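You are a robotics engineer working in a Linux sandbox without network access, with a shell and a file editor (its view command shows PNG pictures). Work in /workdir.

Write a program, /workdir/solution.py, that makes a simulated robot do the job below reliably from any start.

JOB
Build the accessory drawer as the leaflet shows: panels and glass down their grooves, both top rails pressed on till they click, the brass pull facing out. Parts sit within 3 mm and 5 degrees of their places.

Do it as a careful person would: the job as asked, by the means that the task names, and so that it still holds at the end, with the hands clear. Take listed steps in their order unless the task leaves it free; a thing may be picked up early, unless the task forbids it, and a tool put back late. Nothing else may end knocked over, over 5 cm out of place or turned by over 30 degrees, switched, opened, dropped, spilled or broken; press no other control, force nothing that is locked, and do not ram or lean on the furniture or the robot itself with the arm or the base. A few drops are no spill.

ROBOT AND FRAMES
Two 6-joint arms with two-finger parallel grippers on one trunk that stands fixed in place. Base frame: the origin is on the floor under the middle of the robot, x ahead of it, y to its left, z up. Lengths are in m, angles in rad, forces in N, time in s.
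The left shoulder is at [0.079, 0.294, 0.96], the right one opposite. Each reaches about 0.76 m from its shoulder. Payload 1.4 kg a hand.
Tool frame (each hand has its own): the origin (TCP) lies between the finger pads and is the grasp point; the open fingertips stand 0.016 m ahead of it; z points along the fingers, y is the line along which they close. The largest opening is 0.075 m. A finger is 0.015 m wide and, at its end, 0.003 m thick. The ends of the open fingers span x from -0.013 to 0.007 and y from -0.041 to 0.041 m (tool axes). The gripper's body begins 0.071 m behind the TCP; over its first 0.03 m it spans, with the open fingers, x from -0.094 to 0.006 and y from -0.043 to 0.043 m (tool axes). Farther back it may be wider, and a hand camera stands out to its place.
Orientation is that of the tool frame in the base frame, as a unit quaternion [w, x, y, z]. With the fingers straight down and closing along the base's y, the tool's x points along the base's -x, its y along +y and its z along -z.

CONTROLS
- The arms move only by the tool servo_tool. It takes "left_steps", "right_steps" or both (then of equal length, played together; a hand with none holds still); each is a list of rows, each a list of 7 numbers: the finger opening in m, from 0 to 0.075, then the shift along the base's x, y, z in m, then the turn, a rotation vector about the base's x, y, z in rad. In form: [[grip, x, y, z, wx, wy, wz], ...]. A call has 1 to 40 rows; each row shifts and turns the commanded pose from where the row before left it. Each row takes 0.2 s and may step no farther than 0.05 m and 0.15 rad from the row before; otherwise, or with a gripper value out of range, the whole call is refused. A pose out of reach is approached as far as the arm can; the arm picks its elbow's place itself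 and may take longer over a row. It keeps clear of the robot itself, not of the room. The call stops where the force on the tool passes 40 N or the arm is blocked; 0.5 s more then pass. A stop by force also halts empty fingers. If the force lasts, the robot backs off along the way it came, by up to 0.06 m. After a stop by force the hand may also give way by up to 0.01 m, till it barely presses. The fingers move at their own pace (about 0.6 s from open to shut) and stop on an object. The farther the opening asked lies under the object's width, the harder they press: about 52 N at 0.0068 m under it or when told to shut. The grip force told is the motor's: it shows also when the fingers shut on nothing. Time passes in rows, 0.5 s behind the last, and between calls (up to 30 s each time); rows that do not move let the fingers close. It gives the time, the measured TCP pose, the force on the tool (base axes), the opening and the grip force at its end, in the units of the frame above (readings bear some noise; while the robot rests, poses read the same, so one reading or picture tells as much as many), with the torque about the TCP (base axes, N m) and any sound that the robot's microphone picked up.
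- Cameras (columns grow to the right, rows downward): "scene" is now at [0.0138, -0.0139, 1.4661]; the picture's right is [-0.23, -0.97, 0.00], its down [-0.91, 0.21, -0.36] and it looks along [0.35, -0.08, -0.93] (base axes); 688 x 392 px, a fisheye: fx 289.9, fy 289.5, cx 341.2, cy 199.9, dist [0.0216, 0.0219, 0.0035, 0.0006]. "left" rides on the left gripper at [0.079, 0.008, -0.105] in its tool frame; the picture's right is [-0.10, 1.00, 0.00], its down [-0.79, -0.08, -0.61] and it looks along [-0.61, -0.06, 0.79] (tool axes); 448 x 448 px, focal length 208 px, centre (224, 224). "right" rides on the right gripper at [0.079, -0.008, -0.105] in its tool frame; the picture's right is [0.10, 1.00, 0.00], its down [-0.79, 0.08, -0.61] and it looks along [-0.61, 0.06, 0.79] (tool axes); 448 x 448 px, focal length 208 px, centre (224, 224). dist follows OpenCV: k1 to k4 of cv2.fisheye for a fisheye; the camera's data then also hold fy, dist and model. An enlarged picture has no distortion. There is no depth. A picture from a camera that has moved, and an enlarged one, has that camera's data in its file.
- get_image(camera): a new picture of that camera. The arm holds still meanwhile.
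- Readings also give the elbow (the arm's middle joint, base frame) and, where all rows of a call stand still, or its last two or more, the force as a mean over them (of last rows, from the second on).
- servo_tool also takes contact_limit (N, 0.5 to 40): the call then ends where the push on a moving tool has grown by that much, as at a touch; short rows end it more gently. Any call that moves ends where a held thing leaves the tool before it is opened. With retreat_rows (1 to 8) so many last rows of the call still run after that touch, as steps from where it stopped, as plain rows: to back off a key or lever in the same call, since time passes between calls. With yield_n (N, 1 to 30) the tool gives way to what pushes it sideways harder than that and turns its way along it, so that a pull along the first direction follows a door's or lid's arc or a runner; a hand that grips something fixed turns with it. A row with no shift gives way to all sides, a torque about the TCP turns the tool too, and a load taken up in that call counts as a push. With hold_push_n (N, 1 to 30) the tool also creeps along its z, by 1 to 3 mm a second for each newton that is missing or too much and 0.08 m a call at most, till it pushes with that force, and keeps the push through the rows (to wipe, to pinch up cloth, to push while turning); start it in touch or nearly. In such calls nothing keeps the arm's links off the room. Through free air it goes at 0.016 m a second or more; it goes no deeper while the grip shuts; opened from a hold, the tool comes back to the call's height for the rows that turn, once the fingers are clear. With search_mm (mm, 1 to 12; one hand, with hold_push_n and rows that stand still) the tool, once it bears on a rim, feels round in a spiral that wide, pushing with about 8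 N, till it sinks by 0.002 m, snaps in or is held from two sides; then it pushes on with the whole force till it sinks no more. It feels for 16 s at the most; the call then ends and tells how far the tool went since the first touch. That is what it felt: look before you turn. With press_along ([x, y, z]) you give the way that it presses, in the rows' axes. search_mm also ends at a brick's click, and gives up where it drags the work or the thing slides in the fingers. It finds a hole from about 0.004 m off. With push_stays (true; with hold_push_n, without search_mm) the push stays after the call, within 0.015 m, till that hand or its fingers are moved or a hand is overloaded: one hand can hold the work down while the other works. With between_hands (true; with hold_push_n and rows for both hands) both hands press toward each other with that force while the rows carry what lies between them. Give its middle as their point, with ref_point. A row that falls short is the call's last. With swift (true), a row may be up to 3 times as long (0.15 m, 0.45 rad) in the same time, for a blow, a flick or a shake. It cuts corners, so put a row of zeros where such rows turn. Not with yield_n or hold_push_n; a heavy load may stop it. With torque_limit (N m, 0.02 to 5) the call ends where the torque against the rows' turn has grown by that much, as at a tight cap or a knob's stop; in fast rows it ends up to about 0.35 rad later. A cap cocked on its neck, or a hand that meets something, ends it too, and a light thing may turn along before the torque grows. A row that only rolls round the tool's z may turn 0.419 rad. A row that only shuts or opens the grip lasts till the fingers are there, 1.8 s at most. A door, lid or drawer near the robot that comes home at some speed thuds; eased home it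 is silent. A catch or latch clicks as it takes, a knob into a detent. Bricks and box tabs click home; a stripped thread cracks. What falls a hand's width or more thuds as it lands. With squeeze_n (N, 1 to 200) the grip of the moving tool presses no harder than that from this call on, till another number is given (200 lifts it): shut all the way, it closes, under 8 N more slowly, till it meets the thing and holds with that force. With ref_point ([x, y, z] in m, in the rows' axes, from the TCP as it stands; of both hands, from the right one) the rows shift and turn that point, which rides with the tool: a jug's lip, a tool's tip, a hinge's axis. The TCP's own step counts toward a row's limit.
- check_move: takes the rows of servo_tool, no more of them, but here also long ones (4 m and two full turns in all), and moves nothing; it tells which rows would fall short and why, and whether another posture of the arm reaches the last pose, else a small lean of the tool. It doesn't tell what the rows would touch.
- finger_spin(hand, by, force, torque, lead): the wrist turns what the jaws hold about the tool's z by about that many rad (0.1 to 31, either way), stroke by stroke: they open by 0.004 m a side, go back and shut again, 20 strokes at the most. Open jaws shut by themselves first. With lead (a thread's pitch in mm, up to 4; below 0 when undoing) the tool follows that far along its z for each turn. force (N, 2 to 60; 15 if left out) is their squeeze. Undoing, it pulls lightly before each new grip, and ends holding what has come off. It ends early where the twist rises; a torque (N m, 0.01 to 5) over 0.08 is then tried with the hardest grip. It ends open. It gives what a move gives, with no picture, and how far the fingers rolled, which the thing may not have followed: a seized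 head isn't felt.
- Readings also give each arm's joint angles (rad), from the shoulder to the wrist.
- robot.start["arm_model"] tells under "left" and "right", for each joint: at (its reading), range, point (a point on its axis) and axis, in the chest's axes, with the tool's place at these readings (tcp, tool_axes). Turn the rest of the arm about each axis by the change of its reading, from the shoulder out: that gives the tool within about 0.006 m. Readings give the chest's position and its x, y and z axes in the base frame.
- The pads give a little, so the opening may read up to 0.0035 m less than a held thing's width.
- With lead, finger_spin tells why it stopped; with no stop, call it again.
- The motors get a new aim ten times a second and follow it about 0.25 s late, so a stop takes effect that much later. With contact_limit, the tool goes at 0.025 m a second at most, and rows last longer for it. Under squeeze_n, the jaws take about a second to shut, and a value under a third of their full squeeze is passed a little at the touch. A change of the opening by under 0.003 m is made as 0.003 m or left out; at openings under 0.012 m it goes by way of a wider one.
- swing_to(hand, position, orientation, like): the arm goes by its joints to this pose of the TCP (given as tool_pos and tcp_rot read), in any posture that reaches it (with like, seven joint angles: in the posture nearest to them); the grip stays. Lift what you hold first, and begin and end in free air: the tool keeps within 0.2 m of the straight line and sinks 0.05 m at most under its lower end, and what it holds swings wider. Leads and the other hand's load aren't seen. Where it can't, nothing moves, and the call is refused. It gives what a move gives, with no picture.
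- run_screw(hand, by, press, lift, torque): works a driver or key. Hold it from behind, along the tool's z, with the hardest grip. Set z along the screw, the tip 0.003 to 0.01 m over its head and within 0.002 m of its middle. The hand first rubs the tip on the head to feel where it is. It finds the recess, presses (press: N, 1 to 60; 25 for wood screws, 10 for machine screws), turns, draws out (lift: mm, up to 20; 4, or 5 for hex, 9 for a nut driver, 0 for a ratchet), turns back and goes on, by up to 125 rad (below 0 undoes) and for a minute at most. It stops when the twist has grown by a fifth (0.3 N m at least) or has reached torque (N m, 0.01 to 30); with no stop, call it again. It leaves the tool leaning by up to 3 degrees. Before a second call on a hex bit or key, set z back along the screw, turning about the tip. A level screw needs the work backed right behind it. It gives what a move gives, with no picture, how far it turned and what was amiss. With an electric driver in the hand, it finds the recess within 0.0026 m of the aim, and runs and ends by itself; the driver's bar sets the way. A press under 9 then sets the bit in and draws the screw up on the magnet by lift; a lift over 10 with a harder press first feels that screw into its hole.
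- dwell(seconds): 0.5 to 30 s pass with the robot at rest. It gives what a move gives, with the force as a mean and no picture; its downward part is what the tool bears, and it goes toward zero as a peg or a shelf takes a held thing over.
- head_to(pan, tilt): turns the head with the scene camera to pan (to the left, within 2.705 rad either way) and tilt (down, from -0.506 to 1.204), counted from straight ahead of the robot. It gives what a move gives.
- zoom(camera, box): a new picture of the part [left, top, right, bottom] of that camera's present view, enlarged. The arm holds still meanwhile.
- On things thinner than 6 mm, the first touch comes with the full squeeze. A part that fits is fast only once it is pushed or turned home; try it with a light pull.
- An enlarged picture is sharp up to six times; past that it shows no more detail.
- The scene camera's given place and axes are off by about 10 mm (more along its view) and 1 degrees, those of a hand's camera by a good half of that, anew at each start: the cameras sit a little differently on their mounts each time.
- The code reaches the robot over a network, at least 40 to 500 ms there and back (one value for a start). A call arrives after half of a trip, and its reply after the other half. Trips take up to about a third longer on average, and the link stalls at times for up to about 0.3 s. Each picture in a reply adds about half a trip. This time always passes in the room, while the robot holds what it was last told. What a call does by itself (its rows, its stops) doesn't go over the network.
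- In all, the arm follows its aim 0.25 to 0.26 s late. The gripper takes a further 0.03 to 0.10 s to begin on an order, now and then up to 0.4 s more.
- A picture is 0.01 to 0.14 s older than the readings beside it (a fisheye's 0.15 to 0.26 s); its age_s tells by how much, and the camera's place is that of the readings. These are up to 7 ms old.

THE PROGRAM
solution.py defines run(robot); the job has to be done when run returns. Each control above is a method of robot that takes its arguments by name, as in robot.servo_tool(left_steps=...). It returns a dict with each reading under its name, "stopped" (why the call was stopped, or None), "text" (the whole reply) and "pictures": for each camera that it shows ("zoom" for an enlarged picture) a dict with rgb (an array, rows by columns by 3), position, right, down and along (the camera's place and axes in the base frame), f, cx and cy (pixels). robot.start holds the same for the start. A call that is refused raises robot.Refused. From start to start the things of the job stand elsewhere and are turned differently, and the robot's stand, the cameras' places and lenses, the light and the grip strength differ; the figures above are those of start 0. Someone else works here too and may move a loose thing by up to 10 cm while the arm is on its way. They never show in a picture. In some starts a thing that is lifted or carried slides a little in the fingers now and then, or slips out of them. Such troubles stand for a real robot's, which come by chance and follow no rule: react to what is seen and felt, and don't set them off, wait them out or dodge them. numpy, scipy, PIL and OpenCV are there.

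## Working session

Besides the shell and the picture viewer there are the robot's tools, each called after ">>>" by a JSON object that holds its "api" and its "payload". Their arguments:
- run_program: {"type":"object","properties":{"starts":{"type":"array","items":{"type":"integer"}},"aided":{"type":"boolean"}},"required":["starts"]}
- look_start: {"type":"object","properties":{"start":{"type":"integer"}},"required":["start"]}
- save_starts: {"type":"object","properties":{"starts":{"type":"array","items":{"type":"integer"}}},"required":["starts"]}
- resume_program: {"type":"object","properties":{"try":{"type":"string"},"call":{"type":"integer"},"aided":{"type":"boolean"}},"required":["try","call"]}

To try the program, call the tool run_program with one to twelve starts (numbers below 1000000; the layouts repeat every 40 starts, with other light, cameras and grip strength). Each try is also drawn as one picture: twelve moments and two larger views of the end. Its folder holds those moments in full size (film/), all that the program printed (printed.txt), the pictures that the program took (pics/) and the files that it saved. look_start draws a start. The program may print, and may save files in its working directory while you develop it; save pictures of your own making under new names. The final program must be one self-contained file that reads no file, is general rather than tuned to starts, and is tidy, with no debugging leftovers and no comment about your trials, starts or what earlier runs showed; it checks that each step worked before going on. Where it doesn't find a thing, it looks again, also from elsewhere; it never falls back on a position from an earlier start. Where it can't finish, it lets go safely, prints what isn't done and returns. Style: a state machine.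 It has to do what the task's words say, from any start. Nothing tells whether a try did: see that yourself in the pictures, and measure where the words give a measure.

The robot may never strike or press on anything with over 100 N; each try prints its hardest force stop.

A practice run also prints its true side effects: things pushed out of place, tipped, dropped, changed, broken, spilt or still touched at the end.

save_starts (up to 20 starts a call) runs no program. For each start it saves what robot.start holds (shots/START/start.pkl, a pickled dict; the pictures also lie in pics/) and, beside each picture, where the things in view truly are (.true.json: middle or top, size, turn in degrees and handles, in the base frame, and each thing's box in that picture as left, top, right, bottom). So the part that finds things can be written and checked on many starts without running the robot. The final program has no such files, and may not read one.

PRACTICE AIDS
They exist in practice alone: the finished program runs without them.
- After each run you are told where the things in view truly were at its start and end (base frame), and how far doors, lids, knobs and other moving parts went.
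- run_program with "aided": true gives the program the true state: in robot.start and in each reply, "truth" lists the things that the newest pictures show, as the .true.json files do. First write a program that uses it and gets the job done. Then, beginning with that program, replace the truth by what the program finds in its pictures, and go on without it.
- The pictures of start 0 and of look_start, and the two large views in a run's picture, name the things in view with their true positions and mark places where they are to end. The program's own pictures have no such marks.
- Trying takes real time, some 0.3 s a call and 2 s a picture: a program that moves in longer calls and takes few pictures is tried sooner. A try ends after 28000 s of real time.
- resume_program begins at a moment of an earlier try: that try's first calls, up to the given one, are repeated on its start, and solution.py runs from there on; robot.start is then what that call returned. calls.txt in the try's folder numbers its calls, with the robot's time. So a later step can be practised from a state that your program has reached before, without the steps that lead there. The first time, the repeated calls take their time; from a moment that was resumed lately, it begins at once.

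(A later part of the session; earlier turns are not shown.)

View /tmp/b.png

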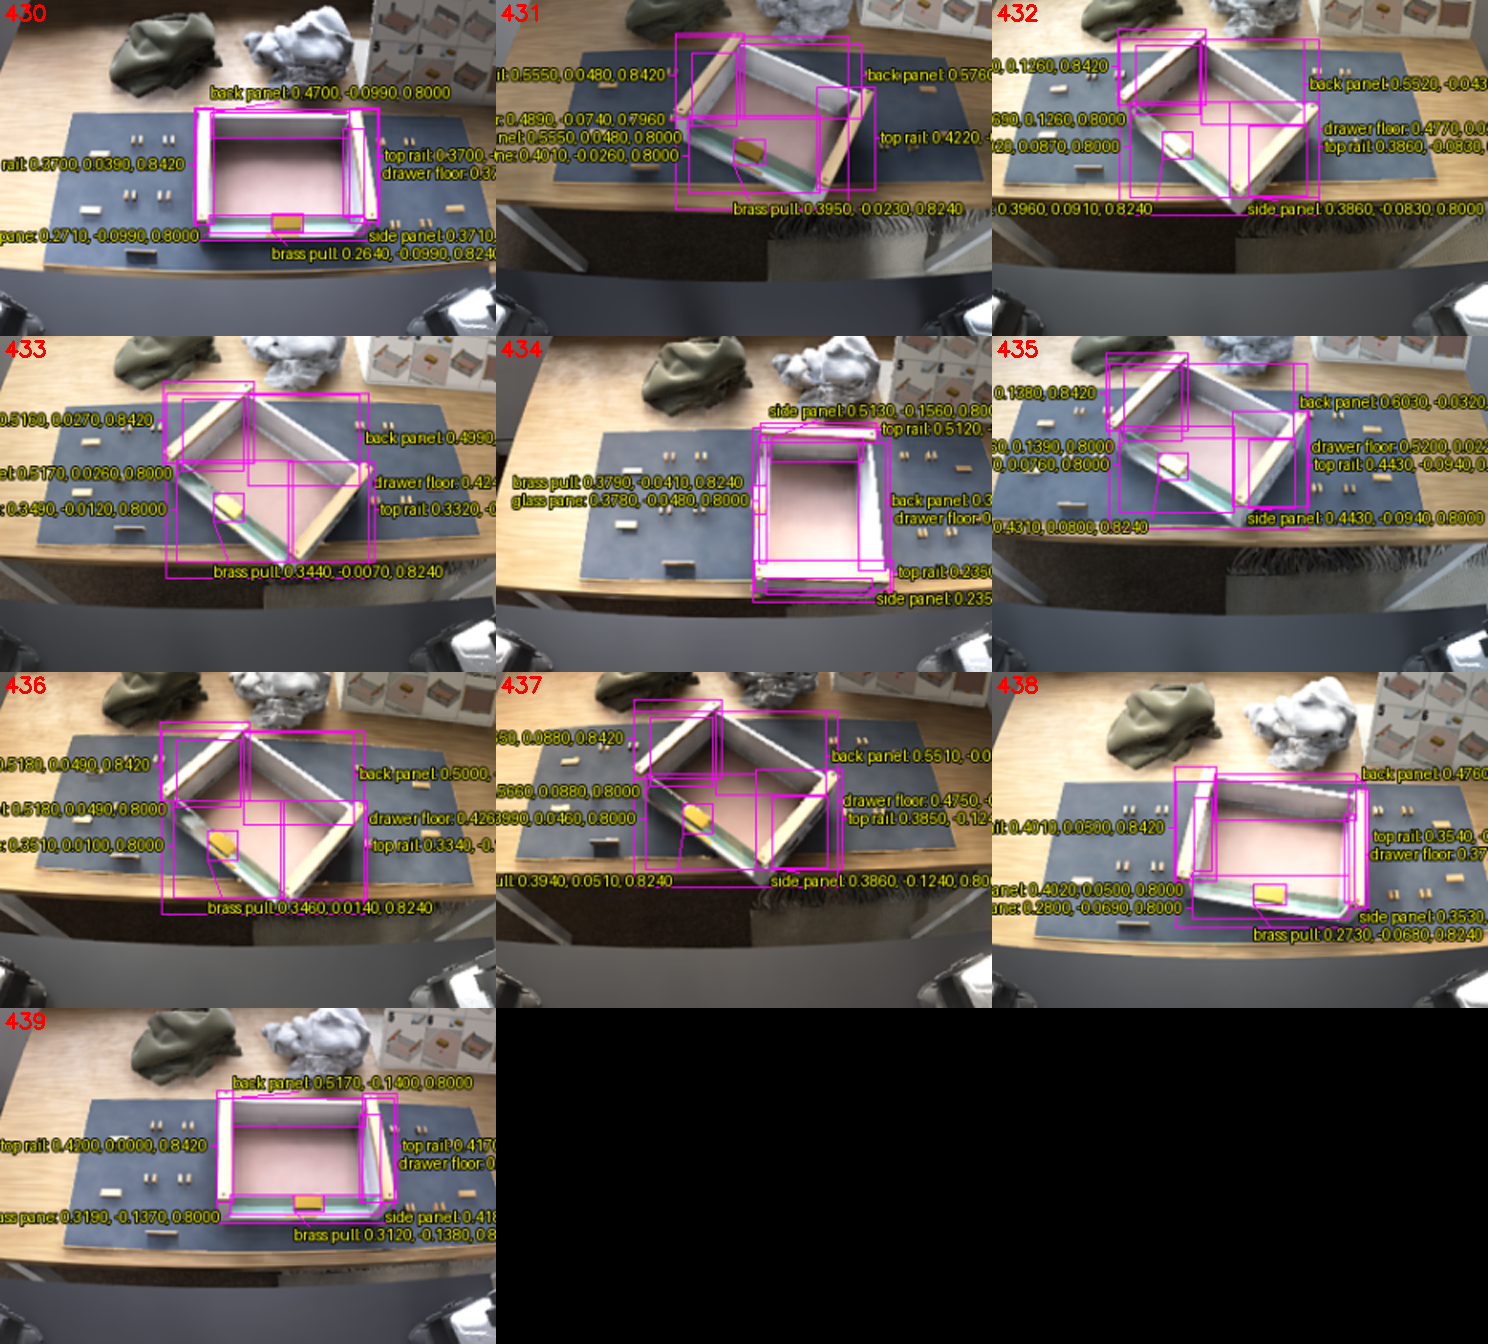

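View /tmp/a.png

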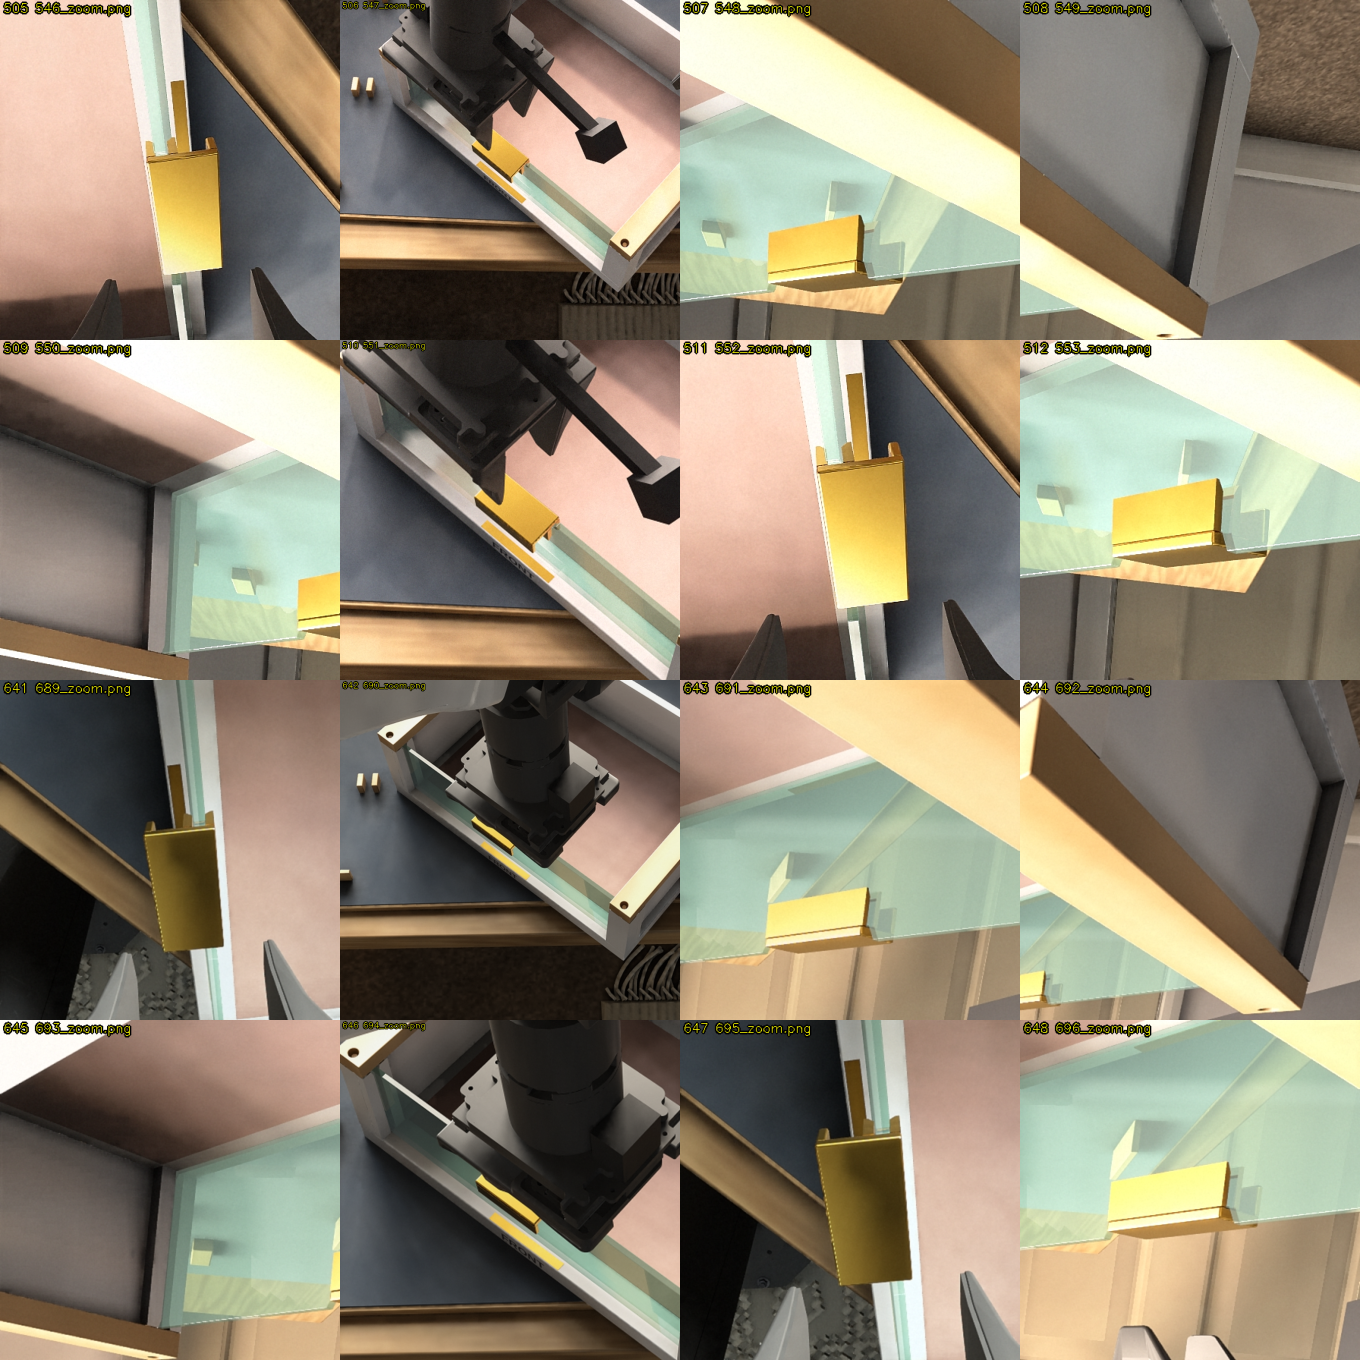

